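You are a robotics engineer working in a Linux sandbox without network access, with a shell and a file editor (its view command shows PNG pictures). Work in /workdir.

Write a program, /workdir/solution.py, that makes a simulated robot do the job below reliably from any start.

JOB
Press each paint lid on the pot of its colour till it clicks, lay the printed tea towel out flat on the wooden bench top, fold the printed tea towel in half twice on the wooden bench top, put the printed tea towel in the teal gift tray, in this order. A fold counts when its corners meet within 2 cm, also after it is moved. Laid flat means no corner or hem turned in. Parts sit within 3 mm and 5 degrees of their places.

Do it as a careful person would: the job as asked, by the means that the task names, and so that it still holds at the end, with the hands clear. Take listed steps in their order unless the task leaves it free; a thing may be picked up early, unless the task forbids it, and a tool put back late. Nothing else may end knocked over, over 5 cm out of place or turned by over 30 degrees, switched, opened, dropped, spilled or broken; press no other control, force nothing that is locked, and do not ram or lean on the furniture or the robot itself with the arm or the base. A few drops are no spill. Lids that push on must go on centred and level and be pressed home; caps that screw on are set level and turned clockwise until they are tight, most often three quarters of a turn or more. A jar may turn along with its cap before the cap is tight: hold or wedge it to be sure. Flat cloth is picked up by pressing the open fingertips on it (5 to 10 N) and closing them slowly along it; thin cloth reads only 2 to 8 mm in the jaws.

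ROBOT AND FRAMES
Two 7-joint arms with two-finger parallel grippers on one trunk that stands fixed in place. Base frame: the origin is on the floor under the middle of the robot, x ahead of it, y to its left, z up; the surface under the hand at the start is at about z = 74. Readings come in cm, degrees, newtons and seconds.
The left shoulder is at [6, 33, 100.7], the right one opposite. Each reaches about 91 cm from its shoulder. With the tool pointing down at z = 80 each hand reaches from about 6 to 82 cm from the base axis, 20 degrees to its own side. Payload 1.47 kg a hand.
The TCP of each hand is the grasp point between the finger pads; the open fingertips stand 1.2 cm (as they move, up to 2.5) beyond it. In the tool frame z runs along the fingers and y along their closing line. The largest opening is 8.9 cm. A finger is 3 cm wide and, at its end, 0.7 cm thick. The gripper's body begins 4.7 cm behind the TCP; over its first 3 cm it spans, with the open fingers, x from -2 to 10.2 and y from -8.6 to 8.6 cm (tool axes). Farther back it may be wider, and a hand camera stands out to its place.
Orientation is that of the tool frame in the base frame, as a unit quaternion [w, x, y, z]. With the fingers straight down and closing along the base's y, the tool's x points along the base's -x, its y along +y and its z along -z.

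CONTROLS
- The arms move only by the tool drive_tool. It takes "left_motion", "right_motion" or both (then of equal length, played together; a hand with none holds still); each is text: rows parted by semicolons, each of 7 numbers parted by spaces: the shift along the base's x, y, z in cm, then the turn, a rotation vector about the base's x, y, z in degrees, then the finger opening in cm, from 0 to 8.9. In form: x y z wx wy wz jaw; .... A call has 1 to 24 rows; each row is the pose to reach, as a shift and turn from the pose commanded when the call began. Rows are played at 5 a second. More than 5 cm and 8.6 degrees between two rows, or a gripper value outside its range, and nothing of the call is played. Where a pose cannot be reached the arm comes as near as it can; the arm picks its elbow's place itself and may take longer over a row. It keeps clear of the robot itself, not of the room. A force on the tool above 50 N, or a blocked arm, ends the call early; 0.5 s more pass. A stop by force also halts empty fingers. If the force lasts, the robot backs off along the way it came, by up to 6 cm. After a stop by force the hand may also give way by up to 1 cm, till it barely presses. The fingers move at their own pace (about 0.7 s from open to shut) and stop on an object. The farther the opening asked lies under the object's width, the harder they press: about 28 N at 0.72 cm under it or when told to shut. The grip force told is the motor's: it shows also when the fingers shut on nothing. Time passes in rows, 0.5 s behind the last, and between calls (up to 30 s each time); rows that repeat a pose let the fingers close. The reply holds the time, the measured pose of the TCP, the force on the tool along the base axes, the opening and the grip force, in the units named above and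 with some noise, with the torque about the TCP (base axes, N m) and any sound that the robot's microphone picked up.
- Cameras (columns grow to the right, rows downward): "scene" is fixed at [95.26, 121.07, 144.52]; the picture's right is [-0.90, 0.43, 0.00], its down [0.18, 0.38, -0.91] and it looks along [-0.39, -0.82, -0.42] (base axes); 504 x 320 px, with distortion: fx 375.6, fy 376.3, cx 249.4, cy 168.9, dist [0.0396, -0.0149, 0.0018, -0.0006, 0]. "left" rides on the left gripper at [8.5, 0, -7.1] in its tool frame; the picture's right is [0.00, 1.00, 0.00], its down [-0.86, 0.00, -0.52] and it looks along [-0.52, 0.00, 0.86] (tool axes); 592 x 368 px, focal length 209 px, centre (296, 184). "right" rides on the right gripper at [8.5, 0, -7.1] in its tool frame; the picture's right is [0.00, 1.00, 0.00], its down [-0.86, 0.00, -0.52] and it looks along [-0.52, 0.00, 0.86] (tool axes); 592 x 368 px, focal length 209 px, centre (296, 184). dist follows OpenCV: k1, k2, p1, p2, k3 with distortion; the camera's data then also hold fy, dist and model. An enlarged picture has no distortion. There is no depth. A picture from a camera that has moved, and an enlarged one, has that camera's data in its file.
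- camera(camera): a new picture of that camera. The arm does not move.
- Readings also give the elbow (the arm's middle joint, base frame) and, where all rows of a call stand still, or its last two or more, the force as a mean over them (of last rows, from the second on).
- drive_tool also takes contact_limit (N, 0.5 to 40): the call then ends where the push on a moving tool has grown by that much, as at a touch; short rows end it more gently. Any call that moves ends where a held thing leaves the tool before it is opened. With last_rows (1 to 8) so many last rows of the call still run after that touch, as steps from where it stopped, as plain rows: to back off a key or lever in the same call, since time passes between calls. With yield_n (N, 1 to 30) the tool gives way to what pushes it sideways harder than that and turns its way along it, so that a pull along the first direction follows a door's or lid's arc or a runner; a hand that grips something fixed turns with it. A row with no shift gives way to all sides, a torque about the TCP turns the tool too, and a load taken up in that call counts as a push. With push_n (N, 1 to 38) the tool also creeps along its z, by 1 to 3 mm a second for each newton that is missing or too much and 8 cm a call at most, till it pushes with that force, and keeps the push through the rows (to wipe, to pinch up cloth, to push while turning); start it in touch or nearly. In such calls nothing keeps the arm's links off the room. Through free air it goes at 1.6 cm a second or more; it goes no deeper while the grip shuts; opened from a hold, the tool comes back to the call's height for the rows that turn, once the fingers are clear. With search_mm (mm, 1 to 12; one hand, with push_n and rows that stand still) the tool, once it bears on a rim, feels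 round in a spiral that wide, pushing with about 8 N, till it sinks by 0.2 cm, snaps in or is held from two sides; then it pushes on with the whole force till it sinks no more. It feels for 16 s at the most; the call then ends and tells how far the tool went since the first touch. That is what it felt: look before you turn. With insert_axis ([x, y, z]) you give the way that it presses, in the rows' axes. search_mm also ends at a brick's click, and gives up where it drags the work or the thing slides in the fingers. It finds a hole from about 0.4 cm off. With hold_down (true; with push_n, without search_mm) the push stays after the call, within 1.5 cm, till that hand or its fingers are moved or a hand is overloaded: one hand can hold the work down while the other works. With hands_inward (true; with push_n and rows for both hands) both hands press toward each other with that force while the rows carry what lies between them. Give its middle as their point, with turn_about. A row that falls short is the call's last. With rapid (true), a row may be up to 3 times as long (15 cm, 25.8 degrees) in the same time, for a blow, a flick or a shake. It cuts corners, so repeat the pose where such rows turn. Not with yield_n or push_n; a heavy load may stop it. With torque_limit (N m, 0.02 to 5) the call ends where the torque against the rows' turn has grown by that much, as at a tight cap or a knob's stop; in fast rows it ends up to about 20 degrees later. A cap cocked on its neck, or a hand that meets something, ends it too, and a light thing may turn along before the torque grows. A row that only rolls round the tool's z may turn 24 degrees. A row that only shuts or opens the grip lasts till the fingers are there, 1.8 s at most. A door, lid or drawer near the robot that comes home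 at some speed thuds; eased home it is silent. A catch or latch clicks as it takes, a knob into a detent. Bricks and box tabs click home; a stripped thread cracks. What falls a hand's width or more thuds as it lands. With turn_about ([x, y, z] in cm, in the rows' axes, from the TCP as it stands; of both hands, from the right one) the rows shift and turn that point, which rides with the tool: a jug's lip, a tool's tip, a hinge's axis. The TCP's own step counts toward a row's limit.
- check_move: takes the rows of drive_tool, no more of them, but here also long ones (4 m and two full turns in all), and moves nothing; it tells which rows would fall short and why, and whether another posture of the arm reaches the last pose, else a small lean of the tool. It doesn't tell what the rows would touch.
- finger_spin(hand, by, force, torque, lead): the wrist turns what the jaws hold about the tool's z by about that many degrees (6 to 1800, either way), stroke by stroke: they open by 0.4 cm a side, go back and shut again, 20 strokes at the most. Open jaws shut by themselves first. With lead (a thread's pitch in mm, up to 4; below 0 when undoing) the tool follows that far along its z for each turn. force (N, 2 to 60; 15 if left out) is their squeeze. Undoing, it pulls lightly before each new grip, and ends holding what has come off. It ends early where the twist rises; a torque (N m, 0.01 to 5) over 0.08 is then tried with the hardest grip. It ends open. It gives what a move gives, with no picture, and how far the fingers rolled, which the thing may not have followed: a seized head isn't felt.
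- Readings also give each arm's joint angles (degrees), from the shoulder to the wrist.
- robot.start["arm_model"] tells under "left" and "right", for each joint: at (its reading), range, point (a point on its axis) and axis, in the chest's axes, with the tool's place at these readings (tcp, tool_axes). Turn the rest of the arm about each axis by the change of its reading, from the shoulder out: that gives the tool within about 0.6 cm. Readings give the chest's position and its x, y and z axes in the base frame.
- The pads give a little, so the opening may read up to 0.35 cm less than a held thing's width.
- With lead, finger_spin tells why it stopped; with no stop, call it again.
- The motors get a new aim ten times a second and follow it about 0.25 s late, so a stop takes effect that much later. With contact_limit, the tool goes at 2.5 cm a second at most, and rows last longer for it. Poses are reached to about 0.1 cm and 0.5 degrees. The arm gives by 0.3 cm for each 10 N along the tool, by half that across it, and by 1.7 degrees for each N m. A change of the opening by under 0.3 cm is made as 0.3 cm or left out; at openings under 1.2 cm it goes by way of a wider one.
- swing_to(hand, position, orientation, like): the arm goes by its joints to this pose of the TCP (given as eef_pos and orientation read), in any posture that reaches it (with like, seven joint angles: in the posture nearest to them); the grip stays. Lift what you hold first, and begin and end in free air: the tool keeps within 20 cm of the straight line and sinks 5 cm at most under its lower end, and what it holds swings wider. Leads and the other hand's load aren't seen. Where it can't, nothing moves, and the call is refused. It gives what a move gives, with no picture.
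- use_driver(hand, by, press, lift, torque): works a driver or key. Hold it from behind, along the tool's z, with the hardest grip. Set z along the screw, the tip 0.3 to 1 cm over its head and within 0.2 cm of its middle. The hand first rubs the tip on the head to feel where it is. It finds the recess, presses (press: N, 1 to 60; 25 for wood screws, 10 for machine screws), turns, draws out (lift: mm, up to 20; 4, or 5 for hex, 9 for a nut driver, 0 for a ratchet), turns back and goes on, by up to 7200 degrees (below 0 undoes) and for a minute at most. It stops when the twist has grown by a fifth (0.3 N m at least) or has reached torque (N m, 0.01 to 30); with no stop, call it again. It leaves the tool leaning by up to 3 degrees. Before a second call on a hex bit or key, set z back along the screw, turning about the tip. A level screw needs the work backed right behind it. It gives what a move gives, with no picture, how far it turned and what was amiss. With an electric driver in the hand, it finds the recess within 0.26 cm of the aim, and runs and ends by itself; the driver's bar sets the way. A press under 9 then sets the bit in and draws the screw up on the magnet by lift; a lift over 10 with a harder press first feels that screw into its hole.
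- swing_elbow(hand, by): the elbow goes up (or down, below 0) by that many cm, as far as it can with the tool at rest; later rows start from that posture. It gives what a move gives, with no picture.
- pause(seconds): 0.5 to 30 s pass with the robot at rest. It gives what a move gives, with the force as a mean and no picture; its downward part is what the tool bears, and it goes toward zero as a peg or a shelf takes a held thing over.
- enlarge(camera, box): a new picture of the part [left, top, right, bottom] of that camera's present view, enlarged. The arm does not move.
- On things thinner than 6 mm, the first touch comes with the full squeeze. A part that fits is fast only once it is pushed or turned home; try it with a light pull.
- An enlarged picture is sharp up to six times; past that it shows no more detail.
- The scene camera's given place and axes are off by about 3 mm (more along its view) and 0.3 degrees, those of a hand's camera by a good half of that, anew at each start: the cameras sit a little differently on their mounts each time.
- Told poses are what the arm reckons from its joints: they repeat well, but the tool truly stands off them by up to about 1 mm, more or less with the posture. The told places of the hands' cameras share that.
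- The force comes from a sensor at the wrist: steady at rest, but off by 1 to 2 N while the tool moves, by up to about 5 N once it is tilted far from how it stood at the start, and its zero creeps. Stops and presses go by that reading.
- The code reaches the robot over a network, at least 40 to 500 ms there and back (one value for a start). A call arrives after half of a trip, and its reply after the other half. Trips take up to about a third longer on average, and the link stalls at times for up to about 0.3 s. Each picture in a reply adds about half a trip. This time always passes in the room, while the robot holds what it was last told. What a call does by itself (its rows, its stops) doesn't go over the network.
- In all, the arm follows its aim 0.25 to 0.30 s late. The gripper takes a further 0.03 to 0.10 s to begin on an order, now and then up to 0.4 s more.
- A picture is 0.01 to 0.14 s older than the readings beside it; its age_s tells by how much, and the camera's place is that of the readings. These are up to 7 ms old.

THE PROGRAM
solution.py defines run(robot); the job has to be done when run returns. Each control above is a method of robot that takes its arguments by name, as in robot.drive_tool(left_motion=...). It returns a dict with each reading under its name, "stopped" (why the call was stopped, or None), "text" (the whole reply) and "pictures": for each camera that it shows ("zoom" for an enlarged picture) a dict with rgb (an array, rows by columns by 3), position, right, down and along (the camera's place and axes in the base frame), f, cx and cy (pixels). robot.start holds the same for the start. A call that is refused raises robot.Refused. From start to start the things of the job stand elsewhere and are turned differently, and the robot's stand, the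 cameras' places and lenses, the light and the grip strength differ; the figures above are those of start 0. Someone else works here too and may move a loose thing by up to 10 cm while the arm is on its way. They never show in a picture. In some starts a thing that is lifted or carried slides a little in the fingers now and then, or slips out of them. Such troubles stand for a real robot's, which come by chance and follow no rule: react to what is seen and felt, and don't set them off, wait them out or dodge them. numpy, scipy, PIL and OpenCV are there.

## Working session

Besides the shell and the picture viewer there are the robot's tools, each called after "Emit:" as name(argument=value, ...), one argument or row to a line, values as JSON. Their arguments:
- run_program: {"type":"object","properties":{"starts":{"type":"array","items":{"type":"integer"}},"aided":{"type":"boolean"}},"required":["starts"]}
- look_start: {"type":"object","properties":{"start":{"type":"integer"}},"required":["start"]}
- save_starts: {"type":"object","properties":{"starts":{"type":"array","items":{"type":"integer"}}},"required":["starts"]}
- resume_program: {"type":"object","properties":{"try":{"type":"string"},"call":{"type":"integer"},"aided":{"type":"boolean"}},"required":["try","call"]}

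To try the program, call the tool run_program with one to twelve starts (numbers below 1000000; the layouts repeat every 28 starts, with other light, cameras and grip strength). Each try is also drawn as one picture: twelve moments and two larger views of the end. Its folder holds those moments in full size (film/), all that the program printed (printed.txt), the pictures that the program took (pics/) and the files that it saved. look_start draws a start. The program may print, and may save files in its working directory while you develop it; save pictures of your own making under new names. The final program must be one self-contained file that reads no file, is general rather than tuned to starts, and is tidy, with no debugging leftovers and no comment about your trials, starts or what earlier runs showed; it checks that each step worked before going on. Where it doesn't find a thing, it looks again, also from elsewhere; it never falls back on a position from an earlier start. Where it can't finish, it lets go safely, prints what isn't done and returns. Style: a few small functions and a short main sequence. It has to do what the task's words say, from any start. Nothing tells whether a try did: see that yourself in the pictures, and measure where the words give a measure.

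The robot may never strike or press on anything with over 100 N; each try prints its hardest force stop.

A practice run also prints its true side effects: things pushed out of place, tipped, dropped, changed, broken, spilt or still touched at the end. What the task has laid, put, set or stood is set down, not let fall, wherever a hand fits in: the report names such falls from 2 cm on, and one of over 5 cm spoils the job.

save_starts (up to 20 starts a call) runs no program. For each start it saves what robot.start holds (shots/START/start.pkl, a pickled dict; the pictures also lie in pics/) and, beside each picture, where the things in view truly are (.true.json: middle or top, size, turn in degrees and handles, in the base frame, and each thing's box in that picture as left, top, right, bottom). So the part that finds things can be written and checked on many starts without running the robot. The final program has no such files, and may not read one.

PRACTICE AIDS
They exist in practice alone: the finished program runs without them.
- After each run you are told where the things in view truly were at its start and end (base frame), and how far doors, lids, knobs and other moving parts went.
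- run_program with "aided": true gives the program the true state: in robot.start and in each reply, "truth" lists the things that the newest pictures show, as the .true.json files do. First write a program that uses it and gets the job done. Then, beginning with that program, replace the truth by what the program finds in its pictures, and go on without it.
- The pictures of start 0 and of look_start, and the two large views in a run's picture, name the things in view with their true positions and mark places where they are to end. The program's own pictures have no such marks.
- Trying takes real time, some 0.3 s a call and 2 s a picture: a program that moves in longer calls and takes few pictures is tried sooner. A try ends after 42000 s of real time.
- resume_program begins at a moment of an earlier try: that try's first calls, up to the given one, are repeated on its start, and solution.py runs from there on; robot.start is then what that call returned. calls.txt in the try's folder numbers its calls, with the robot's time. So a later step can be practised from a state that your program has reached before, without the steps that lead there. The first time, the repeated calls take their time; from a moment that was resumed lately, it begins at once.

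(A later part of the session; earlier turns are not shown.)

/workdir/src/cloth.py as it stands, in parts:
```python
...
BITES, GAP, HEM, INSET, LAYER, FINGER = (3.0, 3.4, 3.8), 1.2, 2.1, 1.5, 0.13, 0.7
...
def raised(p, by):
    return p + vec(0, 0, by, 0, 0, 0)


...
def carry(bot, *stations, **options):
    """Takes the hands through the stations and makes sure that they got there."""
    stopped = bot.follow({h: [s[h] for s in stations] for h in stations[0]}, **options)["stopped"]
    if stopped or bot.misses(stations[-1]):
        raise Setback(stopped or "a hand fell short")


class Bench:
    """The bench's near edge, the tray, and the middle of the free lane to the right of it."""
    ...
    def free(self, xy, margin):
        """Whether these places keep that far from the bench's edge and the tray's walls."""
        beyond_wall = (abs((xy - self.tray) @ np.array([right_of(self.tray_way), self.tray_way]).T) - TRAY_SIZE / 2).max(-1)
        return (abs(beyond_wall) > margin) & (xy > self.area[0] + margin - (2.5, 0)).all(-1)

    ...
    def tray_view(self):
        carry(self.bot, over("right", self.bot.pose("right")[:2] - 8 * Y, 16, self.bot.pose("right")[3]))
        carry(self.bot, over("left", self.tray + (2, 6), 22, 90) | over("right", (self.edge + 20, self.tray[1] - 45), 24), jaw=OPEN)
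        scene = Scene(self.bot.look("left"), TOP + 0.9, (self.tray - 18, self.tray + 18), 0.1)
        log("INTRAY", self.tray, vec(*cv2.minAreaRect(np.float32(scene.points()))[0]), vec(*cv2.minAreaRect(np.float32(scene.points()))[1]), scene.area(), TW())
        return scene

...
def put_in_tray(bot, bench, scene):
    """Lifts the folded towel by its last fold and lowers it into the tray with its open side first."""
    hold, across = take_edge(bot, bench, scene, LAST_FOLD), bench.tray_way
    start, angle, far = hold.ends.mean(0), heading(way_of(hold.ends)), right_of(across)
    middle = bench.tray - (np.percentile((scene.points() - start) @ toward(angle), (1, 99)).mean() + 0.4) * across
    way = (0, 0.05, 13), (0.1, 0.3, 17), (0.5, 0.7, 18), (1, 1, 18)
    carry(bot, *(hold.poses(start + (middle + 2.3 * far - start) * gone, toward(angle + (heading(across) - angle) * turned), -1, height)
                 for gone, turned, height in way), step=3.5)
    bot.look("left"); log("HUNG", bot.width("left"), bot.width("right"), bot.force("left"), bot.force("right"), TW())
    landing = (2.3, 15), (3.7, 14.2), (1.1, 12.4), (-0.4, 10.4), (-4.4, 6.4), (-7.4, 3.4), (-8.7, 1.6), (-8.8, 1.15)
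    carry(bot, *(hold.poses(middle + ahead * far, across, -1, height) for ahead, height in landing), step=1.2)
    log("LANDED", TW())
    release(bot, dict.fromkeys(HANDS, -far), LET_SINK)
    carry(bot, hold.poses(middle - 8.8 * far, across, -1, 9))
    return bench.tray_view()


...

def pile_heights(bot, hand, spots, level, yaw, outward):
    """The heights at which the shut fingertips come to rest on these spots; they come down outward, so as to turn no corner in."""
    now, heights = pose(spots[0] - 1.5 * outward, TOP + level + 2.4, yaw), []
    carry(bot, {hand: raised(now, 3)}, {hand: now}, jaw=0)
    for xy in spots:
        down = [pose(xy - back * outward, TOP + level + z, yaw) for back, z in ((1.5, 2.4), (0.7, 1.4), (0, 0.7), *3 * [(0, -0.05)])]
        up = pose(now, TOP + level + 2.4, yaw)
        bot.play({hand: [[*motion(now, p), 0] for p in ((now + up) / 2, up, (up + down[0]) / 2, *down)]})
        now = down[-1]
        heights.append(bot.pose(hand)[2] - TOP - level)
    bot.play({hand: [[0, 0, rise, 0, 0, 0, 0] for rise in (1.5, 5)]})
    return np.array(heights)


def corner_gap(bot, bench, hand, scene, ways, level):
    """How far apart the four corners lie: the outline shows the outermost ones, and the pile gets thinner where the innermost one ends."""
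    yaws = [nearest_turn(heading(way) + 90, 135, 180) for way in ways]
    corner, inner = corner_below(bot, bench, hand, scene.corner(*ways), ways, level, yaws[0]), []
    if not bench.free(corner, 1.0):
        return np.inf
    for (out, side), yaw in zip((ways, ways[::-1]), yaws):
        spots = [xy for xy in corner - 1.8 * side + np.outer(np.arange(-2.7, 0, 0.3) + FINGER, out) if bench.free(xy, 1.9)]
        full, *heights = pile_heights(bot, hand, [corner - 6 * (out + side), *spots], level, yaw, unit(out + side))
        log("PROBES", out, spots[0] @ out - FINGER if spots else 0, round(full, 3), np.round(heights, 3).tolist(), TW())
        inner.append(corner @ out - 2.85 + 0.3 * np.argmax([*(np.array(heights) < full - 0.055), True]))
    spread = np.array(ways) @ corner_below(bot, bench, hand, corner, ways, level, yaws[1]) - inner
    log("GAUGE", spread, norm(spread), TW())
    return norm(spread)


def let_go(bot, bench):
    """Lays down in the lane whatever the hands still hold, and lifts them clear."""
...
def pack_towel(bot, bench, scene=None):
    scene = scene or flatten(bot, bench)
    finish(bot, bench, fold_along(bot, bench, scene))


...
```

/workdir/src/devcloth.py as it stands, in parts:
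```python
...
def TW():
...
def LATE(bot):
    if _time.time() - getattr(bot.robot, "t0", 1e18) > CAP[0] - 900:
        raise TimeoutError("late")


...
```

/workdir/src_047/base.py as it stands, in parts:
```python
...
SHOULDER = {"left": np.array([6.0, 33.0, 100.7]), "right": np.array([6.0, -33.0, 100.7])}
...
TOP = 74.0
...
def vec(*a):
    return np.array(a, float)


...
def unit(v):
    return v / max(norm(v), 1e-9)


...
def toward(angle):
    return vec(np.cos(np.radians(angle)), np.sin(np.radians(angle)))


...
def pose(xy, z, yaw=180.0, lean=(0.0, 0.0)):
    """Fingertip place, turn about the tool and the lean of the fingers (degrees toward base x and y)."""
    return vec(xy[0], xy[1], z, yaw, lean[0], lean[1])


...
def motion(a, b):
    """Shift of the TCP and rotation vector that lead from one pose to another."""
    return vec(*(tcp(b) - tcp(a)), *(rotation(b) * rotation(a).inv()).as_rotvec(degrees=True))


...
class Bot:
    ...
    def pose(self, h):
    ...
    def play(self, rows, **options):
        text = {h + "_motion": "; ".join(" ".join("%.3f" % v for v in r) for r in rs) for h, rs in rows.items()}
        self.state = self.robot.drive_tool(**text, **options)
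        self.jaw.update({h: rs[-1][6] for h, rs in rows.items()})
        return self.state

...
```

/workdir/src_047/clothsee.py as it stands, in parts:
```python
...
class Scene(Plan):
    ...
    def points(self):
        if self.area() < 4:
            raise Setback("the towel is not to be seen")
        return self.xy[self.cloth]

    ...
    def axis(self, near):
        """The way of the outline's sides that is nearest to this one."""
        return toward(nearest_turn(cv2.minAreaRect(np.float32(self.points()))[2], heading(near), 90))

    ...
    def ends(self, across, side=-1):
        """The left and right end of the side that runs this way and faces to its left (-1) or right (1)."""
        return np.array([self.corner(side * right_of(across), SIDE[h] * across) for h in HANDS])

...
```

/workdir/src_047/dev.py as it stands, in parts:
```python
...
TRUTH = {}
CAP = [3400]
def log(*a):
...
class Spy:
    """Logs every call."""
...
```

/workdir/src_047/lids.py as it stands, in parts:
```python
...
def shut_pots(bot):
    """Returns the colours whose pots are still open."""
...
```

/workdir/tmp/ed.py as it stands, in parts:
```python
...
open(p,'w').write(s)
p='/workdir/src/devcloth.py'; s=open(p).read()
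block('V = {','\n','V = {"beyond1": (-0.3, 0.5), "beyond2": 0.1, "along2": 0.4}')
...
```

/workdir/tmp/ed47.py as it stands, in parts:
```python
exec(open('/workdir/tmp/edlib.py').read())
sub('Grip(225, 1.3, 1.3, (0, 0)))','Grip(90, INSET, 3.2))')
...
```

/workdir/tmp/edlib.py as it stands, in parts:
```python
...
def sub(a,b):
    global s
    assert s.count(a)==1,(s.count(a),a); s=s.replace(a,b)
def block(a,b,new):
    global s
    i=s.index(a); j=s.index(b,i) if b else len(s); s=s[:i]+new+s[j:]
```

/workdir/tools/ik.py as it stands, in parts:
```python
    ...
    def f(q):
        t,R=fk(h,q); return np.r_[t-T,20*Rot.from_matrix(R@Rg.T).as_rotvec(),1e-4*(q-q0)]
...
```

Emit:
resume_program(
  try="042_start552",
  call=131,
  aided=true,
)

```text
start 552: the program ran to its end; ended at 406 s after 85 calls; force stops 0; side effects: none; picture: runs/052_start552/film.png
truly, at the start (base frame, cm): red paint lid middle [38.6, -46.7, 75.5], turned 157.0 degrees; yellow paint lid middle [27.2, -64.2, 74.6], turned 158.0 degrees; green paint lid middle [45.4, -44.8, 75.3], turned 11.0 degrees; blue paint lid middle [43.3, -54.0, 75.5], turned 9.0 degrees; orange paint lid middle [26.3, -47.2, 75.3], turned -168.0 degrees; black paint lid middle [23.5, -57.1, 74.6], turned -3.0 degrees; printed tea towel middle [62.5, 30.0, 76.0], its own corners [[67.8, 36.0, 74.1], [60.4, 36.1, 74.1], [64.1, 31.7, 74.8], [66.2, 35.6, 75.3]], 21% lying open; wooden bench top top [62.3, -12.8, 74.0], turned 90.0 degrees; towel tray top [34.6, 30.4, 74.4], turned -91.0 degrees; teal gift tray middle [34.6, 30.4, 75.7], turned -91.0 degrees; lid board middle [36.3, -49.8, 74.4], turned -90.0 degrees; paint set middle [55.3, -48.8, 76.1], turned -90.0 degrees
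truly, at the end (base frame, cm): red paint lid middle [38.6, -46.7, 75.5], turned 157.0 degrees; yellow paint lid middle [27.2, -64.2, 74.6], turned 158.0 degrees; green paint lid middle [45.4, -44.8, 75.3], turned 11.0 degrees; blue paint lid middle [43.3, -54.0, 75.5], turned 9.0 degrees; orange paint lid middle [26.3, -47.2, 75.3], turned -168.0 degrees; black paint lid middle [23.5, -57.1, 74.6], turned -3.0 degrees; printed tea towel middle [34.5, 33.4, 75.0], its own corners [[42.3, 45.2, 74.5], [43.1, 45.0, 74.5], [41.7, 44.5, 77.9], [41.4, 44.6, 74.7]], 25% lying open; wooden bench top top [62.3, -12.8, 74.0], turned 90.0 degrees; towel tray top [34.5, 30.8, 74.4], turned -91.0 degrees; teal gift tray middle [34.5, 30.8, 75.7], turned -91.0 degrees; lid board middle [36.3, -49.8, 74.4], turned -90.0 degrees; paint set middle [55.3, -48.8, 76.1], turned -90.0 degrees
```

```bash
cd /workdir; grep -v -E "^LOAD|^PRESS" runs/052_start552/log.txt | cut -c1-260 | tail -95 | grep -v -E "^#[0-9]+ .* n=(1|9) "; ls runs/052_start552/pics | grep png | tr '\n' ' '
```

```text
#16 [73] PIC 5 left [[58.4, -25.3, 74.2], [57.5, 1.1, 82.5], [57.6, 1.1, 79.8], [58.3, -25.2, 74.1]] 0.41 82.6
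#17 [75] PIC 6 left [166, 130, 426, 292] [[58.4, -25.3, 74.2], [57.5, 1.1, 82.5], [57.6, 1.1, 79.9], [58.3, -25.2, 74.1]] 0.41 82.6
Z_edge 0.36
HELD True 0.36 0.43 [56.26, 1.09, 79.96] [36.37, 1.64, 79.98] TW (58.4 -25.3 0.2) (57.5 1.1 8.5) (57.6 1.1 5.9) (58.3 -25.2 0.1) xy 26.4 xyz 27.7 open 0.41 top 8.6
#18 [94] t=276.1  l n=13 [56.72, -5.3, 80.95, 182.41, 0.23, 0.0] F[0.2, -0.2, 0.0] w0.36 j7=54 | r n=13 [36.66, -6.14, 81.01, 181.95, 0.0, -0.11] F[-0.1, 0.0, -0.3] w0.43 j7=39 |   
#19 [96] PIC 7 left [[59.7, -14.4, 74.2], [57.8, -5.2, 83.5], [58.0, -5.2, 80.8], [59.6, -14.4, 74.1]] 0.29 83.5
#20 [98] PIC 8 right [[59.7, -14.4, 74.2], [57.8, -5.2, 83.5], [58.0, -5.2, 80.8], [59.6, -14.4, 74.1]] 0.29 83.6
TAILS [59.83, -14.43] [35.09, -16.41] 0.52 TW (59.7 -14.4 0.2) (57.8 -5.2 9.5) (58.0 -5.2 6.8) (59.6 -14.4 0.1) xy 9.4 xyz 13.3 open 0.29 top 9.6
#21 [113] t=278.9  l n=7 [58.43, -11.87, 74.95, 184.7, 0.0, -0.11] F[0.0, -0.3, 0.4] w0.40 j7=57 | r n=7 [38.54, -13.42, 74.86, 184.81, -0.11, -0.12] F[-0.1, 0.0, -0.2] w0.43 j7=23 |   
#22 [115] PIC 9 left [166, 130, 426, 292] [[59.7, -14.3, 74.2], [59.6, -11.7, 77.5], [59.7, -11.6, 74.9], [59.6, -14.3, 74.1]] 0.25 77.5
Z_down 0.4
DOWN [58.43, -11.87, 74.95] [38.54, -13.42, 74.86] TW (59.7 -14.3 0.2) (59.6 -11.7 3.5) (59.7 -11.6 0.9) (59.6 -14.3 0.1) xy 2.7 xyz 4.3 open 0.25 top 3.5
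#23 [127] t=281.5  l n=7 [58.54, -13.49, 78.1, 184.7, -0.23, 0.11] F[0.2, -0.3, -0.3] w3.44 j7=56 | r n=7 [38.72, -15.13, 78.11, 184.93, -0.11, -0.12] F[-0.2, 0.3, -0.3] w3.40 j7=24 |   
LOOSE TW (59.7 -14.5 0.2) (59.9 -15.0 0.7) (59.6 -12.1 2.2) (59.5 -14.4 0.1) xy 2.9 xyz 3.3 open 0.26 top 3.4
#24 [128] t=283.4  l n=2 [58.41, -9.75, 76.15, 184.36, 0.5, -4.22] F[0.1, -0.4, -0.1] w1.32 j7=56 | r n=2 [38.33, -11.27, 76.05, 184.36, 0.37, -3.66] F[-0.1, 0.0, -0.2] w1.27 j7=34 |   
#25 [134] t=285.1  l n=4 [58.38, -9.7, 74.65, 184.36, 0.15, -3.89] F[0.0, 0.0, 1.6] w1.32 j7=56 | r n=4 [38.34, -11.28, 74.61, 184.36, 0.39, -4.34] F[-0.1, 0.0, 0.5] w1.27 j7=33 |   
#28 [164] t=289.7  l n=10 [58.49, -11.87, 74.17, 184.47, 0.03, -0.69] F[-0.1, 0.5, 3.5] w5.83 j7=57 | r n=10 [38.53, -13.54, 74.14, 184.59, 0.28, -1.37] F[-0.3, 0.8, 2.2] w5.76 j7=26 |   
#29 [170] t=291.7  l n=2 [58.45, -11.98, 76.95, 184.47, 0.05, -1.37] F[0.0, -0.1, -0.2] w6.24 j7=56 | r n=2 [38.5, -13.55, 77.05, 184.59, 0.17, -1.48] F[-0.2, -0.2, -0.2] w6.17 j7=28 |   
#30 [171] t=292.8  l n=2 [58.36, -11.8, 83.92, 184.59, 1.3, -0.98] F[-0.3, -0.3, -0.9] w6.24 j7=56 | r n=2 [38.54, -13.45, 84.04, 184.59, 0.11, 0.0] F[-0.1, 0.2, -0.3] w6.17 j7=29 |   
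#31 [172] t=294.4  l n=4 [58.38, 0.13, 96.06, 184.59, 0.13, -0.34] F[-0.1, -0.5, -0.2] w6.24 j7=47 |   
#33 [175] PIC 10 left [[59.7, -14.3, 74.2], [59.9, -14.9, 74.5], [60.0, -13.8, 75.9], [59.6, -14.2, 74.1]] 0.26 77.5
TRAYSEEN [34.3, 30.38] [30.11, 22.77] 88.57 [34.6, 30.4, 74.4] -91.0
#34 [175] PIC 11 right [[59.7, -14.3, 74.2], [59.9, -14.9, 74.5], [60.0, -13.8, 75.9], [59.6, -14.2, 74.1]] 0.26 77.5
FOLDED [27.04, 18.63] 474.24 TW (59.7 -14.3 0.2) (59.9 -14.9 0.5) (60.0 -13.8 1.9) (59.6 -14.2 0.1) xy 1.1 xyz 1.9 open 0.26 top 3.5
JUDGE TW (59.7 -14.3 0.2) (59.9 -14.9 0.5) (60.0 -13.8 1.9) (59.6 -14.2 0.1) xy 1.1 xyz 1.9 open 0.26 top 3.5
#35 [177] t=300.0  r n=4 [53.36, -15.28, 82.0, 186.88, -0.01, 0.11] F[-0.1, 0.0, -0.2] w8.88 j7=7 |   
#36 [178] PIC 12 right [[59.7, -14.3, 74.2], [59.9, -14.9, 74.5], [60.0, -13.8, 75.9], [59.6, -14.2, 74.1]] 0.26 77.5
OUTLINE [60.27, -14.61] [0.12, -0.99] [0.99, 0.12] TW (59.7 -14.3 0.2) (59.9 -14.9 0.5) (60.0 -13.8 1.9) (59.6 -14.2 0.1) xy 1.1 xyz 1.9 open 0.26 top 3.5
#37 [179] t=302.4  r n=3 [52.43, -8.52, 76.46, 186.88, 0.03, -0.46] F[-0.3, -0.1, -0.3] w0.00 j7=14 |   
#49 [313] t=331.6  r n=2 [58.62, -15.68, 78.99, 186.88, 0.14, -0.34] F[-0.3, 0.3, 0.0] w0.00 j7=4 |   
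PROBES [0.12, -0.99] 19.11 0.32 [0.47, 0.46, 0.46, 0.45, 0.44, 0.46, 0.44, 0.43, 0.37, 0.23] TW (61.4 -14.2 0.2) (61.7 -14.7 0.6) (61.9 -14.0 1.2) (61.3 -14.1 0.1) xy 0.7 xyz 1.3 open 0.26 top 3.5
#50 [315] t=335.1  r n=13 [52.35, -8.47, 76.38, 96.89, 0.23, 0.26] F[-0.3, 0.1, -0.1] w0.00 j7=96 |   
#62 [442] t=364.4  r n=2 [60.78, -12.65, 79.02, 96.97, 0.39, 0.27] F[-0.3, 0.0, 0.1] w0.00 j7=89 |   
PROBES [0.99, 0.12] 55.36 0.32 [0.43, 0.44, 0.44, 0.43, 0.46, 0.45, 0.44, 0.45, 0.44, 0.45] TW (63.1 -14.2 0.2) (63.5 -14.6 0.6) (63.6 -13.7 1.6) (63.0 -14.1 0.1) xy 0.9 xyz 1.7 open 0.27 top 3.5
#63 [443] t=365.7  r n=2 [59.41, -7.68, 81.9, 96.97, -0.3, -0.34] F[-0.2, 0.2, -0.2] w8.88 j7=95 |   
#64 [444] PIC 13 right [[63.1, -14.2, 74.2], [63.5, -14.6, 74.6], [63.6, -13.7, 75.6], [63.0, -14.1, 74.1]] 0.27 77.5
OUTLINE [63.44, -14.95] [0.12, -0.99] [0.99, 0.12] TW (63.1 -14.2 0.2) (63.5 -14.6 0.6) (63.6 -13.7 1.6) (63.0 -14.1 0.1) xy 0.9 xyz 1.7 open 0.27 top 3.5
GAUGE [0.87, 2.95] 3.08 TW (63.1 -14.2 0.2) (63.5 -14.6 0.6) (63.6 -13.7 1.6) (63.0 -14.1 0.1) xy 0.9 xyz 1.7 open 0.27 top 3.5
JUDGED TW (63.1 -14.2 0.2) (63.5 -14.6 0.6) (63.6 -13.7 1.6) (63.0 -14.1 0.1) xy 0.9 xyz 1.7 open 0.27 top 3.5
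#65 [446] t=369.9  l n=12 [56.58, 1.83, 84.14, 185.5, 0.22, 0.13] F[0.0, -0.2, -0.3] w8.83 j7=50 | r n=12 [35.14, -0.48, 84.01, 185.73, -0.35, 0.1] F[-0.4, 0.0, -0.1] w8.88 j7=41 |   
#66 [447] PIC 14 left [[63.1, -14.2, 74.2], [63.5, -14.6, 74.6], [63.6, -13.7, 75.6], [63.0, -14.1, 74.1]] 0.27 77.5
#67 [448] PIC 15 right [[63.1, -14.2, 74.2], [63.5, -14.6, 74.6], [63.6, -13.7, 75.6], [63.0, -14.1, 74.1]] 0.27 77.5
ENDS 4 0 [61.23, 2.92] [36.63, -2.39] TW (63.1 -14.2 0.2) (63.5 -14.6 0.6) (63.6 -13.7 1.6) (63.0 -14.1 0.1) xy 0.9 xyz 1.7 open 0.27 top 3.5
#68 [453] t=372.9  l n=4 [59.02, 0.3, 75.11, 192.4, 0.88, -3.82] F[0.2, 0.1, -0.1] w6.76 j7=57 | r n=4 [39.55, -3.74, 75.25, 192.06, 0.87, -3.83] F[-0.4, 0.1, 0.0] w6.79 j7=27 |   
#69 [460] t=374.4  l n=4 [59.13, 0.5, 73.81, 192.4, 0.88, -3.82] F[0.0, -0.1, 0.0] w6.76 j7=57 | r n=4 [39.65, -3.7, 73.95, 192.06, 0.99, -3.93] F[-0.5, -0.4, 3.0] w6.84 j7=27 |   
#73 [505] t=380.4  l n=12 [60.05, -2.83, 74.44, 192.07, 1.71, -6.39] F[-1.6, 2.4, 10.1] w1.20 j7=58 | r n=12 [40.52, -6.55, 74.32, 192.66, 2.0, -6.59] F[-0.1, 3.1, 10.4] w1.08 j7=28 |   
AFTER [10.2, -6.86] [10.4, -13.72]
SHUT 1.2 1.08 TW (63.2 -14.8 0.2) (63.6 -15.2 0.6) (63.5 -14.4 1.6) (63.1 -14.6 0.1) xy 0.8 xyz 1.6 open 0.21 top 4.0
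#74 [522] t=382.5  l n=4 [59.49, -2.75, 82.16, 192.17, -0.49, 0.29] F[0.1, -0.2, -0.6] w0.84 j7=58 | r n=4 [40.12, -7.46, 82.38, 191.93, -0.28, -0.61] F[-0.4, 0.1, -0.3] w0.36 j7=24 |   
#75 [524] PIC 16 left [166, 130, 426, 292] [[62.6, -10.0, 74.2], [63.0, -10.4, 74.5], [62.9, -9.8, 75.3], [62.5, -9.9, 74.1]] 0.15 86.4
Z_edge 0.84
HELD True 0.84 0.36 [59.49, -2.75, 82.16] [40.12, -7.46, 82.38] TW (62.6 -10.0 0.2) (63.0 -10.4 0.5) (62.9 -9.8 1.3) (62.5 -9.9 0.1) xy 0.7 xyz 1.3 open 0.15 top 12.4
#76 [563] t=387.4  l n=18 [42.24, 43.26, 92.02, 268.54, -0.41, -0.08] F[0.2, -0.1, -0.6] w0.79 j7=71 | r n=18 [41.65, 23.31, 92.01, 268.38, -0.08, -0.08] F[-0.4, 0.3, -0.2] w0.36 j7=-33 |   
#77 [565] PIC 17 left [[41.7, 44.8, 79.6], [42.2, 44.5, 79.0], [44.1, 45.3, 80.4], [41.6, 44.0, 78.7]] 0.06 96.0
HUNG 0.79 0.36 [0.2, -0.1, -0.6] [-0.4, 0.3, -0.2] TW (41.7 44.8 5.6) (42.2 44.5 5.0) (44.1 45.3 6.4) (41.6 44.0 4.7) xy 2.8 xyz 3.3 open 0.06 top 22.0
#78 [613] t=393.1  l n=23 [31.09, 43.44, 75.33, 268.22, 0.32, -0.01] F[-2.3, -4.5, 12.8] w0.72 j7=64 | r n=23 [30.68, 23.77, 75.34, 268.87, 0.08, 0.24] F[-0.5, 0.8, 3.6] w0.36 j7=-25 |   
LANDED TW (42.3 45.2 0.5) (43.2 44.9 0.5) (41.8 44.5 4.0) (41.4 44.6 0.7) xy 1.8 xyz 3.8 open 0.2 top 5.3
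#79 [625] t=395.0  l n=5 [29.13, 43.64, 79.61, 268.7, 0.33, 0.16] F[0.2, -0.1, -0.3] w4.00 j7=63 | r n=5 [28.69, 23.56, 79.59, 268.87, 0.08, 0.24] F[-0.6, 0.1, 0.1] w4.00 j7=-23 |   
#81 [626] t=397.4  r n=3 [30.58, 15.67, 90.11, 268.38, 0.24, -0.08] F[-0.3, 0.3, 0.3] w4.00 j7=-27 |   
#82 [630] t=403.0  l n=23 [36.33, 36.43, 96.01, 90.32, -0.16, -0.16] F[0.0, -0.1, -0.5] w8.83 j7=-84 | r n=23 [41.79, -14.7, 98.02, 180.11, -0.11, -0.0] F[-0.3, 0.4, -0.2] w8.88 j7=33 |   
#83 [631] PIC 18 left [[42.3, 45.2, 74.5], [43.1, 45.0, 74.5], [41.7, 44.5, 77.9], [41.4, 44.6, 74.7]] 0.25 77.9
INTRAY [34.3, 30.38] [34.84, 34.63] [18.58, 24.6] 421.6 TW (42.3 45.2 0.5) (43.1 45.0 0.5) (41.7 44.5 3.9) (41.4 44.6 0.7) xy 1.7 xyz 3.7 open 0.25 top 3.9
#84 [632] t=405.4  l n=6 [42.73, 53.5, 81.99, 90.4, -0.08, -0.24] F[0.0, 0.0, -0.1] w8.83 j7=-121 |   
#85 [633] PIC 19 left [[42.3, 45.2, 74.5], [43.1, 45.0, 74.5], [41.7, 44.5, 77.9], [41.4, 44.6, 74.7]] 0.25 77.9
OUTLINE [43.08, 45.31] [1.0, 0.01] [-0.01, 1.0] TW (42.3 45.2 0.5) (43.1 45.0 0.5) (41.7 44.5 3.9) (41.4 44.6 0.7) xy 1.7 xyz 3.7 open 0.25 top 3.9
FINAL TW (42.3 45.2 0.5) (43.1 45.0 0.5) (41.7 44.5 3.9) (41.4 44.6 0.7) xy 1.7 xyz 3.7 open 0.25 top 3.9
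165_left.png 168_left.png 169_right.png 172_left.png 173_right.png 180_left.png 181_zoom.png 184_left.png 185_right.png 187_zoom.png 199_left.png 200_right.png 202_right.png 234_right.png 236_left.png 237_right.png 246_zoom.png 248_left.png 255_left.png 257_left.png 
```

```bash
cd /workdir; grep -E "^#[0-9]+ .* n=9 " runs/052_start552/log.txt | cut -c1-140; grep -E -B1 "^PROBE|^SCAN" runs/050_start552/log.txt | grep -v '^--' | cut -c1-170 | head -60;  grep -E "^STATE" runs/050_start552/log.txt | cut -c1-170
```

```text
#32 [174] t=296.9  l n=9 [48.05, 32.55, 116.13, 180.23, 0.11, 0.11] F[0.3, -0.2, -0.1] w8.83 j7=-1 | r n=9 [51.14, -7.13, 96.06, 180.23, 0.0
#38 [185] t=304.9  r n=9 [53.74, -9.41, 74.32, 186.77, 0.24, -0.22] F[-1.8, -0.9, 6.5] w0.00 j7=11 |   
#39 [195] t=307.5  r n=9 [58.41, -12.93, 74.47, 186.88, 0.24, -0.22] F[-1.8, -0.5, 7.3] w0.00 j7=6 |   
#40 [205] t=310.0  r n=9 [58.45, -13.17, 74.46, 186.88, 0.24, -0.22] F[-2.5, -0.2, 7.6] w0.00 j7=5 |   
#41 [215] t=312.6  r n=9 [58.48, -13.5, 74.46, 186.88, 0.24, -0.22] F[-1.9, -0.2, 6.9] w0.00 j7=5 |   
#42 [227] t=315.1  r n=9 [58.56, -13.78, 74.45, 186.88, 0.24, -0.22] F[-2.7, -0.1, 7.3] w0.00 j7=4 |   
#43 [242] t=317.7  r n=9 [58.56, -14.09, 74.44, 186.88, 0.36, -0.21] F[-2.3, -0.6, 7.9] w0.00 j7=4 |   
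#44 [259] t=320.2  r n=9 [58.61, -14.37, 74.46, 186.88, 0.35, -0.09] F[-2.2, 0.6, 7.7] w0.00 j7=4 |   
#45 [273] t=322.7  r n=9 [58.63, -14.67, 74.44, 186.88, 0.24, -0.22] F[-2.5, 0.2, 7.6] w0.00 j7=3 |   
#46 [284] t=325.3  r n=9 [58.71, -14.99, 74.43, 186.88, 0.24, -0.22] F[-2.1, -0.1, 7.4] w0.00 j7=3 |   
#47 [296] t=327.8  r n=9 [58.71, -15.34, 74.37, 186.77, 0.13, -0.22] F[-1.7, -0.5, 6.1] w0.00 j7=3 |   
#48 [308] t=330.4  r n=9 [58.74, -15.66, 74.23, 186.88, 0.13, -0.22] F[-0.8, -0.3, 4.3] w0.00 j7=2 |   
#51 [322] t=337.7  r n=9 [53.74, -9.27, 74.32, 96.97, 0.38, 0.43] F[-2.4, 0.2, 7.6] w0.00 j7=93 |   
#52 [333] t=340.2  r n=9 [58.29, -13.01, 74.43, 96.89, 0.63, 0.36] F[-2.2, -0.2, 8.0] w0.00 j7=86 |   
#53 [347] t=342.8  r n=9 [58.54, -12.94, 74.44, 96.89, 0.48, 0.19] F[-2.7, -0.4, 8.4] w0.00 j7=87 |   
#54 [360] t=345.3  r n=9 [58.84, -12.83, 74.44, 96.97, 0.63, 0.36] F[-2.0, 0.0, 8.5] w0.00 j7=87 |   
#55 [372] t=347.8  r n=9 [59.13, -12.83, 74.43, 96.97, 0.63, 0.36] F[-2.5, 0.3, 8.9] w0.00 j7=87 |   
#56 [383] t=350.4  r n=9 [59.43, -12.87, 74.46, 96.97, 0.55, 0.28] F[-2.0, 0.2, 8.1] w0.00 j7=87 |   
#57 [393] t=352.9  r n=9 [59.74, -12.81, 74.45, 96.89, 0.55, 0.28] F[-2.0, -0.4, 7.7] w0.00 j7=86 |   
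#58 [402] t=355.5  r n=9 [60.0, -12.73, 74.44, 96.89, 0.63, 0.36] F[-2.4, 0.4, 8.8] w0.00 j7=86 |   
#59 [410] t=358.0  r n=9 [60.29, -12.62, 74.45, 96.97, 0.63, 0.36] F[-2.2, 0.4, 8.2] w0.00 j7=86 |   
#60 [421] t=360.6  r n=9 [60.63, -12.6, 74.44, 96.97, 0.63, 0.36] F[-2.2, 0.4, 8.3] w0.00 j7=87 |   
#61 [435] t=363.1  r n=9 [60.98, -12.58, 74.45, 96.97, 0.63, 0.36] F[-2.7, 0.5, 7.4] w0.00 j7=87 |   
#73 [320] t=351.0  l n=3 [40.06, 37.86, 76.88, 268.22, 0.08, 0.24] F[0.2, 0.0, -0.1] w0.00 j7=78 |   
SCAN edges [-0.07, -0.39, 0.1, -3.02] z [0.1, 0.1, 0.6, 1.9]
#74 [328] t=353.3  l n=8 [40.19, 37.89, 74.8, 268.38, 0.25, 0.4] F[-2.3, -1.0, 9.3] w0.00 j7=81 |   
PROBE -4.0 F 9.4 z 0.40 -3.91
#75 [338] t=355.7  l n=8 [41.66, 37.83, 74.8, 268.22, 0.16, 0.16] F[-2.4, -0.3, 9.0] w0.00 j7=82 |   
PROBE -2.6 F 9.1 z 0.40 -2.45
#76 [347] t=358.0  l n=8 [42.04, 37.82, 74.78, 268.22, 0.17, 0.32] F[-3.2, -1.1, 13.6] w0.00 j7=83 |   
PROBE -2.2 F 13.7 z 0.38 -2.07
#77 [356] t=360.4  l n=8 [42.43, 37.84, 74.78, 268.22, 0.16, 0.16] F[-2.7, 0.5, 9.7] w0.00 j7=83 |   
PROBE -1.8 F 9.8 z 0.38 -1.68
#78 [366] t=362.7  l n=8 [42.79, 37.79, 74.73, 268.22, 0.33, 0.32] F[-1.8, -0.7, 8.9] w0.00 j7=83 |   
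PROBE -1.4 F 9.0 z 0.33 -1.31
#79 [378] t=365.0  l n=8 [43.16, 37.76, 74.7, 268.22, 0.08, 0.24] F[-2.5, -0.1, 8.9] w0.00 j7=84 |   
PROBE -1.0 F 9.0 z 0.30 -0.94
#80 [386] t=367.4  l n=8 [43.6, 37.79, 74.69, 268.22, 0.16, 0.16] F[-1.0, -0.6, 6.7] w0.00 j7=84 |   
PROBE -0.6 F 6.8 z 0.29 -0.51
#81 [394] t=369.7  l n=8 [44.0, 37.78, 74.67, 268.22, 0.08, 0.24] F[-1.7, -0.7, 8.3] w0.00 j7=84 |   
PROBE -0.2 F 8.4 z 0.27 -0.1
#85 [400] t=375.8  l n=3 [40.83, 37.03, 76.92, 178.17, -0.11, 0.0] F[0.3, -0.1, 0.0] w0.00 j7=-9 |   
SCAN edges [-0.43, 0.26, 0.38, 1.09] z [0.1, 0.1, 0.5, 1.3]
#86 [406] t=378.2  l n=8 [40.99, 37.08, 74.78, 178.05, 0.12, 0.11] F[-2.4, 0.7, 10.1] w0.00 j7=-7 |   
PROBE -4.0 F 10.1 z 0.38 -3.94
#87 [415] t=380.5  l n=8 [41.0, 38.47, 74.8, 178.05, 0.0, 0.0] F[-2.9, -0.8, 10.0] w0.00 j7=-9 |   
PROBE -2.6 F 10.0 z 0.40 -2.55
#88 [427] t=382.8  l n=8 [41.01, 38.9, 74.81, 178.17, -0.11, 0.12] F[-3.5, -0.2, 11.8] w0.00 j7=-10 |   
PROBE -2.2 F 11.8 z 0.41 -2.12
#89 [438] t=385.2  l n=8 [41.06, 39.23, 74.81, 178.17, 0.0, 0.11] F[-2.3, -0.3, 10.3] w0.00 j7=-10 |   
PROBE -1.8 F 10.3 z 0.41 -1.78
#90 [450] t=387.5  l n=8 [41.09, 39.67, 74.79, 178.17, -0.11, 0.0] F[-2.9, -0.7, 9.8] w0.00 j7=-11 |   
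PROBE -1.4 F 9.8 z 0.39 -1.35
#91 [461] t=389.9  l n=8 [41.04, 40.08, 74.8, 178.17, 0.0, 0.0] F[-2.6, -1.2, 11.6] w0.00 j7=-12 |   
PROBE -1.0 F 11.6 z 0.40 -0.94
#92 [469] t=392.2  l n=8 [41.08, 40.48, 74.76, 178.17, -0.11, 0.0] F[-3.2, -0.1, 10.0] w0.00 j7=-12 |   
PROBE -0.6 F 10.0 z 0.36 -0.54
#93 [479] t=394.5  l n=8 [41.08, 40.85, 74.7, 178.17, -0.11, 0.0] F[-4.7, -1.6, 14.1] w0.00 j7=-13 |   
PROBE -0.2 F 14.1 z 0.30 -0.17
STATE bench    (-0.5  0.1  0.1) (-0.4  0.2  0.2) ( 0.2  0.6  0.6) ( 0.5 -0.9  1.7) xy 1.5 3d 2.1 mean [60.05, -14.8] hand [48.22, 32.46, 41.68] 0.28 76.7
STATE shut     (-0.5  0.2  0.1) (-0.4  0.2  0.2) ( 0.2  0.6  0.7) ( 0.5 -1.0  1.7) xy 1.6 3d 2.2 mean [60.25, -15.4] hand [58.51, -3.7, -0.06] 0.21 78.0
STATE shut     (-0.5  0.2  0.1) (-0.4  0.2  0.2) ( 0.2  0.6  0.7) ( 0.5 -1.0  1.7) xy 1.6 3d 2.2 mean [60.25, -15.4] hand [58.51, -3.7, -0.06] 0.21 78.0
STATE hung     (-0.9 -0.6  3.2) (-0.0 -0.6  3.9) (-0.0 -0.1  3.4) ( 1.0  1.5  5.7) xy 2.8 3d 3.7 mean [47.45, 40.25] hand [46.9, 39.57, 16.82] 0.06 94.7
STATE hung     (-0.8 -0.6  3.2) ( 0.0 -0.6  3.9) (-0.1 -0.1  3.4) ( 0.9  1.5  5.7) xy 2.7 3d 3.7 mean [47.45, 40.2] hand [46.9, 39.57, 16.82] 0.06 94.7
STATE down     (-0.7  0.6  0.1) ( 0.0  0.2  0.1) ( 0.0  0.7  0.7) ( 0.7 -1.6  2.0) xy 2.6 3d 3.2 mean [43.48, 40.4] hand [30.96, 39.81, 0.77] 0.22 78.8
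STATE laid     (-0.7  0.7  0.1) (-0.0  0.3  0.1) (-0.0  0.8  0.7) ( 0.8 -1.7  2.0) xy 2.8 3d 3.4 mean [43.42, 40.42] hand [30.97, 39.82, 8.57] 0.26 77.0
STATE ironed   (-0.7  0.8  0.1) (-0.1  0.5  0.1) ( 0.0  1.0  0.6) ( 0.8 -2.1  1.9) xy 3.3 3d 3.7 mean [42.65, 40.5] hand [29.96, 39.86, 6.7] 0.26 76.7
STATE intray   (-0.7  0.8  0.1) (-0.1  0.5  0.1) ( 0.0  1.0  0.6) ( 0.8 -2.1  1.9) xy 3.3 3d 3.7 mean [42.65, 40.5] hand [36.29, 26.49, 21.58] 0.26 76.7
STATE probed   (-0.8  0.7  0.1) (-0.1  0.3  0.1) ( 0.0  0.8  0.5) ( 0.8 -1.7  1.3) xy 2.9 3d 3.1 mean [43.03, 40.58] hand [43.8, 37.7, 5.69] 0.26 76.7
STATE probed   (-0.8  0.6  0.1) (-0.2  0.3  0.1) ( 0.0  0.8  0.5) ( 1.0 -1.7  1.0) xy 2.9 3d 3.1 mean [43.4, 40.6] hand [40.9, 40.79, 5.63] 0.27 76.7
```

```bash
cd /workdir
python - <<'E'
exec(open('/workdir/tmp/edlib.py').read())
block('def pile_heights','def corner_gap','''def pile_heights(bot, hand, spots, level, yaw):
    """The heights at which the shut fingertips come to rest on these spots. The arm gives outward as it presses, which is made up for."""
    now, heights = pose(spots[0], TOP + level + 1.6, yaw), []
    carry(bot, {hand: raised(now, 3)}, {hand: now}, jaw=0)
    for xy in spots:
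        pressed = pose(xy - 0.2 * unit(xy - SHOULDER[hand][:2]), TOP + level - 0.05, yaw)
        path = *(pose(place, TOP + level + z, yaw) for place, z in ((now, 1.6), (xy, 1.6), (xy, 0.7))), pressed, pressed
        bot.play({hand: [[*motion(now, p), 0] for p in path]})
        now = pressed
        heights.append(bot.pose(hand)[2] - TOP - level)
    bot.play({hand: [[0, 0, rise, 0, 0, 0, 0] for rise in (1.5, 5)]})
    return np.array(heights)


''')
block('''        spots = [xy for xy in corner - 1.8''','''    spread = np.array(ways)''','''        spots = [xy for xy in corner - 1.8 * side + np.outer(vec(-4.5, *np.arange(-2.6, -0.5, 0.4)) + FINGER, out) if bench.free(xy, 1.9)]
        full, *heights = pile_heights(bot, hand, [corner - 5 * out - 5.5 * side, *spots], level, yaw)
        log("PROBES", out, round(full, 3), np.round(heights, 3).tolist(), TW())
        inner.append(corner @ out - 2.8 + 0.4 * np.argmax([*(np.array(heights[1:]) < heights[0] - 0.055), True]))
''')
sub('''    middle = bench.tray - (np.percentile((scene.points() - start) @ toward(angle), (1, 99)).mean() + 0.4) * across
''','''    along = (scene.points() - scene.ends(scene.axis(X)).mean(0)) @ toward(angle)
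    middle = bench.tray - (np.percentile(along, (1, 99)).mean() + 0.4) * across
''')
sub('(-8.7, 1.6), (-8.8, 1.15)','(-8.7, 1.7), (-8.8, 1.25)')
open(p,'w').write(s)
p='/workdir/src/devcloth.py'; s=open(p).read()
sub('CAP[0] - 900','CAP[0] - 1100')
open(p,'w').write(s)
E
cat > src/e30.py <<'E'


def main(robot):
    CAP[0] = 6300
    bot = Bot(Spy(robot))
    bench = Bench(bot)
    log("BENCH", bench.edge, bench.lane, TRUTH["wooden bench top"]["top"][0] - 40)
    log("LIDS", shut_pots(bot), _time.time() - bot.robot.t0)
    for attempt in range(8):
        log("CHECK attempt", attempt)
        try:
            pack_towel(bot, bench)
        except Setback as trouble:
            log("SETBACK", trouble, [f.name for f in _tb.extract_tb(trouble.__traceback__)][2:])
            let_go(bot, bench)


def run(robot):
    try:
        main(robot)
    except Exception:
        log(_tb.format_exc())
E
tools/mk.sh dry; for k in 2 18 23; do echo == $k; python tmp/t7.py $k | grep -E "WARN|DONE|Error|Setback|SETBACK|File|GAUGE" | cut -c1-100 | head -12; done; python tools/im.py 3 0.8 052_start552:200,202,234,248,255,257
```

```text
== 2
GAUGE [0.4, 0.3] 0.5 TW (70.3 28.4 0.1) (63.1 30.4 0.1) (65.6 25.1 0.8) (68.6 28.4 1.2) xy 7.5 xyz 7
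GAUGE [0.4, 0.4] 0.57 TW (70.3 28.4 0.1) (63.1 30.4 0.1) (65.6 25.1 0.8) (68.6 28.4 1.2) xy 7.5 xyz 
DONE
== 18
GAUGE [0.4, 0.4] 0.57 TW (79.5 23.2 0.1) (72.5 25.7 0.1) (74.6 20.3 0.8) (77.9 23.3 1.2) xy 7.4 xyz 
GAUGE [0.4, 0.4] 0.57 TW (79.5 23.2 0.1) (72.5 25.7 0.1) (74.6 20.3 0.8) (77.9 23.3 1.2) xy 7.4 xyz 
DONE
== 23
GAUGE [0.4, 0.4] 0.57 TW (79.6 48.8 0.1) (72.4 50.7 0.1) (74.9 45.4 0.8) (77.9 48.8 1.3) xy 7.4 xyz 
GAUGE [0.4, 0.4] 0.57 TW (79.6 48.8 0.1) (72.4 50.7 0.1) (74.9 45.4 0.8) (77.9 48.8 1.3) xy 7.4 xyz 
DONE
```

View /workdir/tmp/a.png

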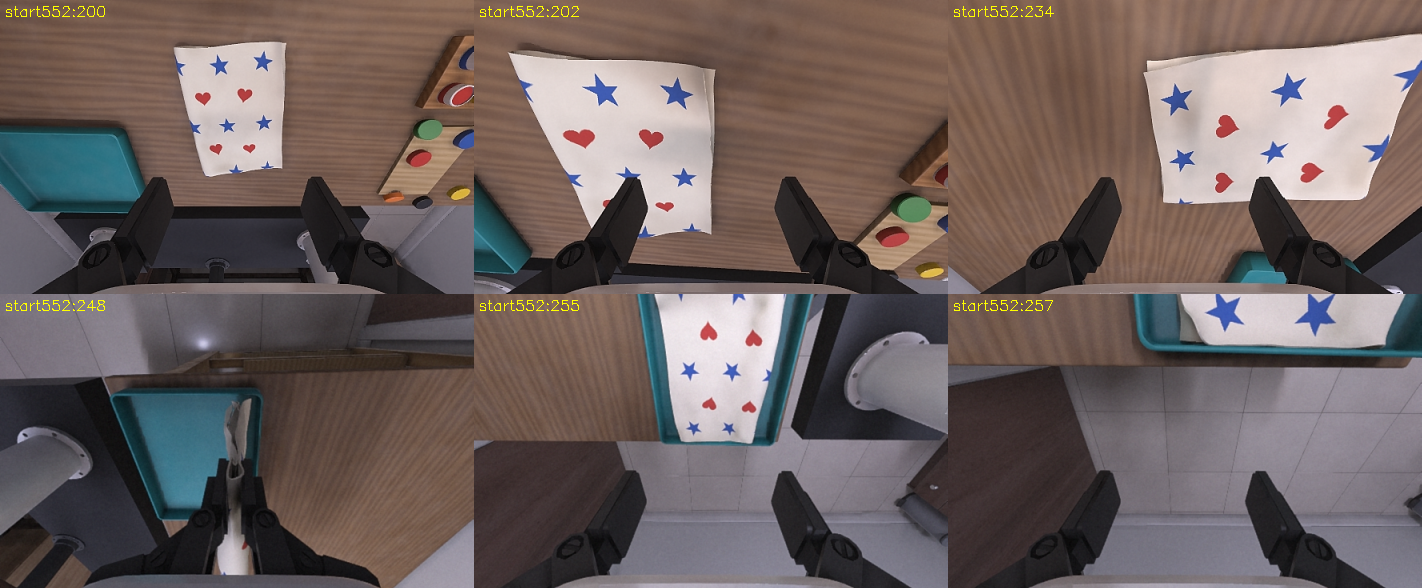

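```bash
cd /workdir; sed -i 's/over("left", self.tray + (2, 6), 22, 90)/over("left", self.tray, 26, 90)/' src/cloth.py; tools/mk.sh e30; python -c "import ast;ast.parse(open('solution.py').read())"; cp -r src src_053
```

```text
(no output)
```

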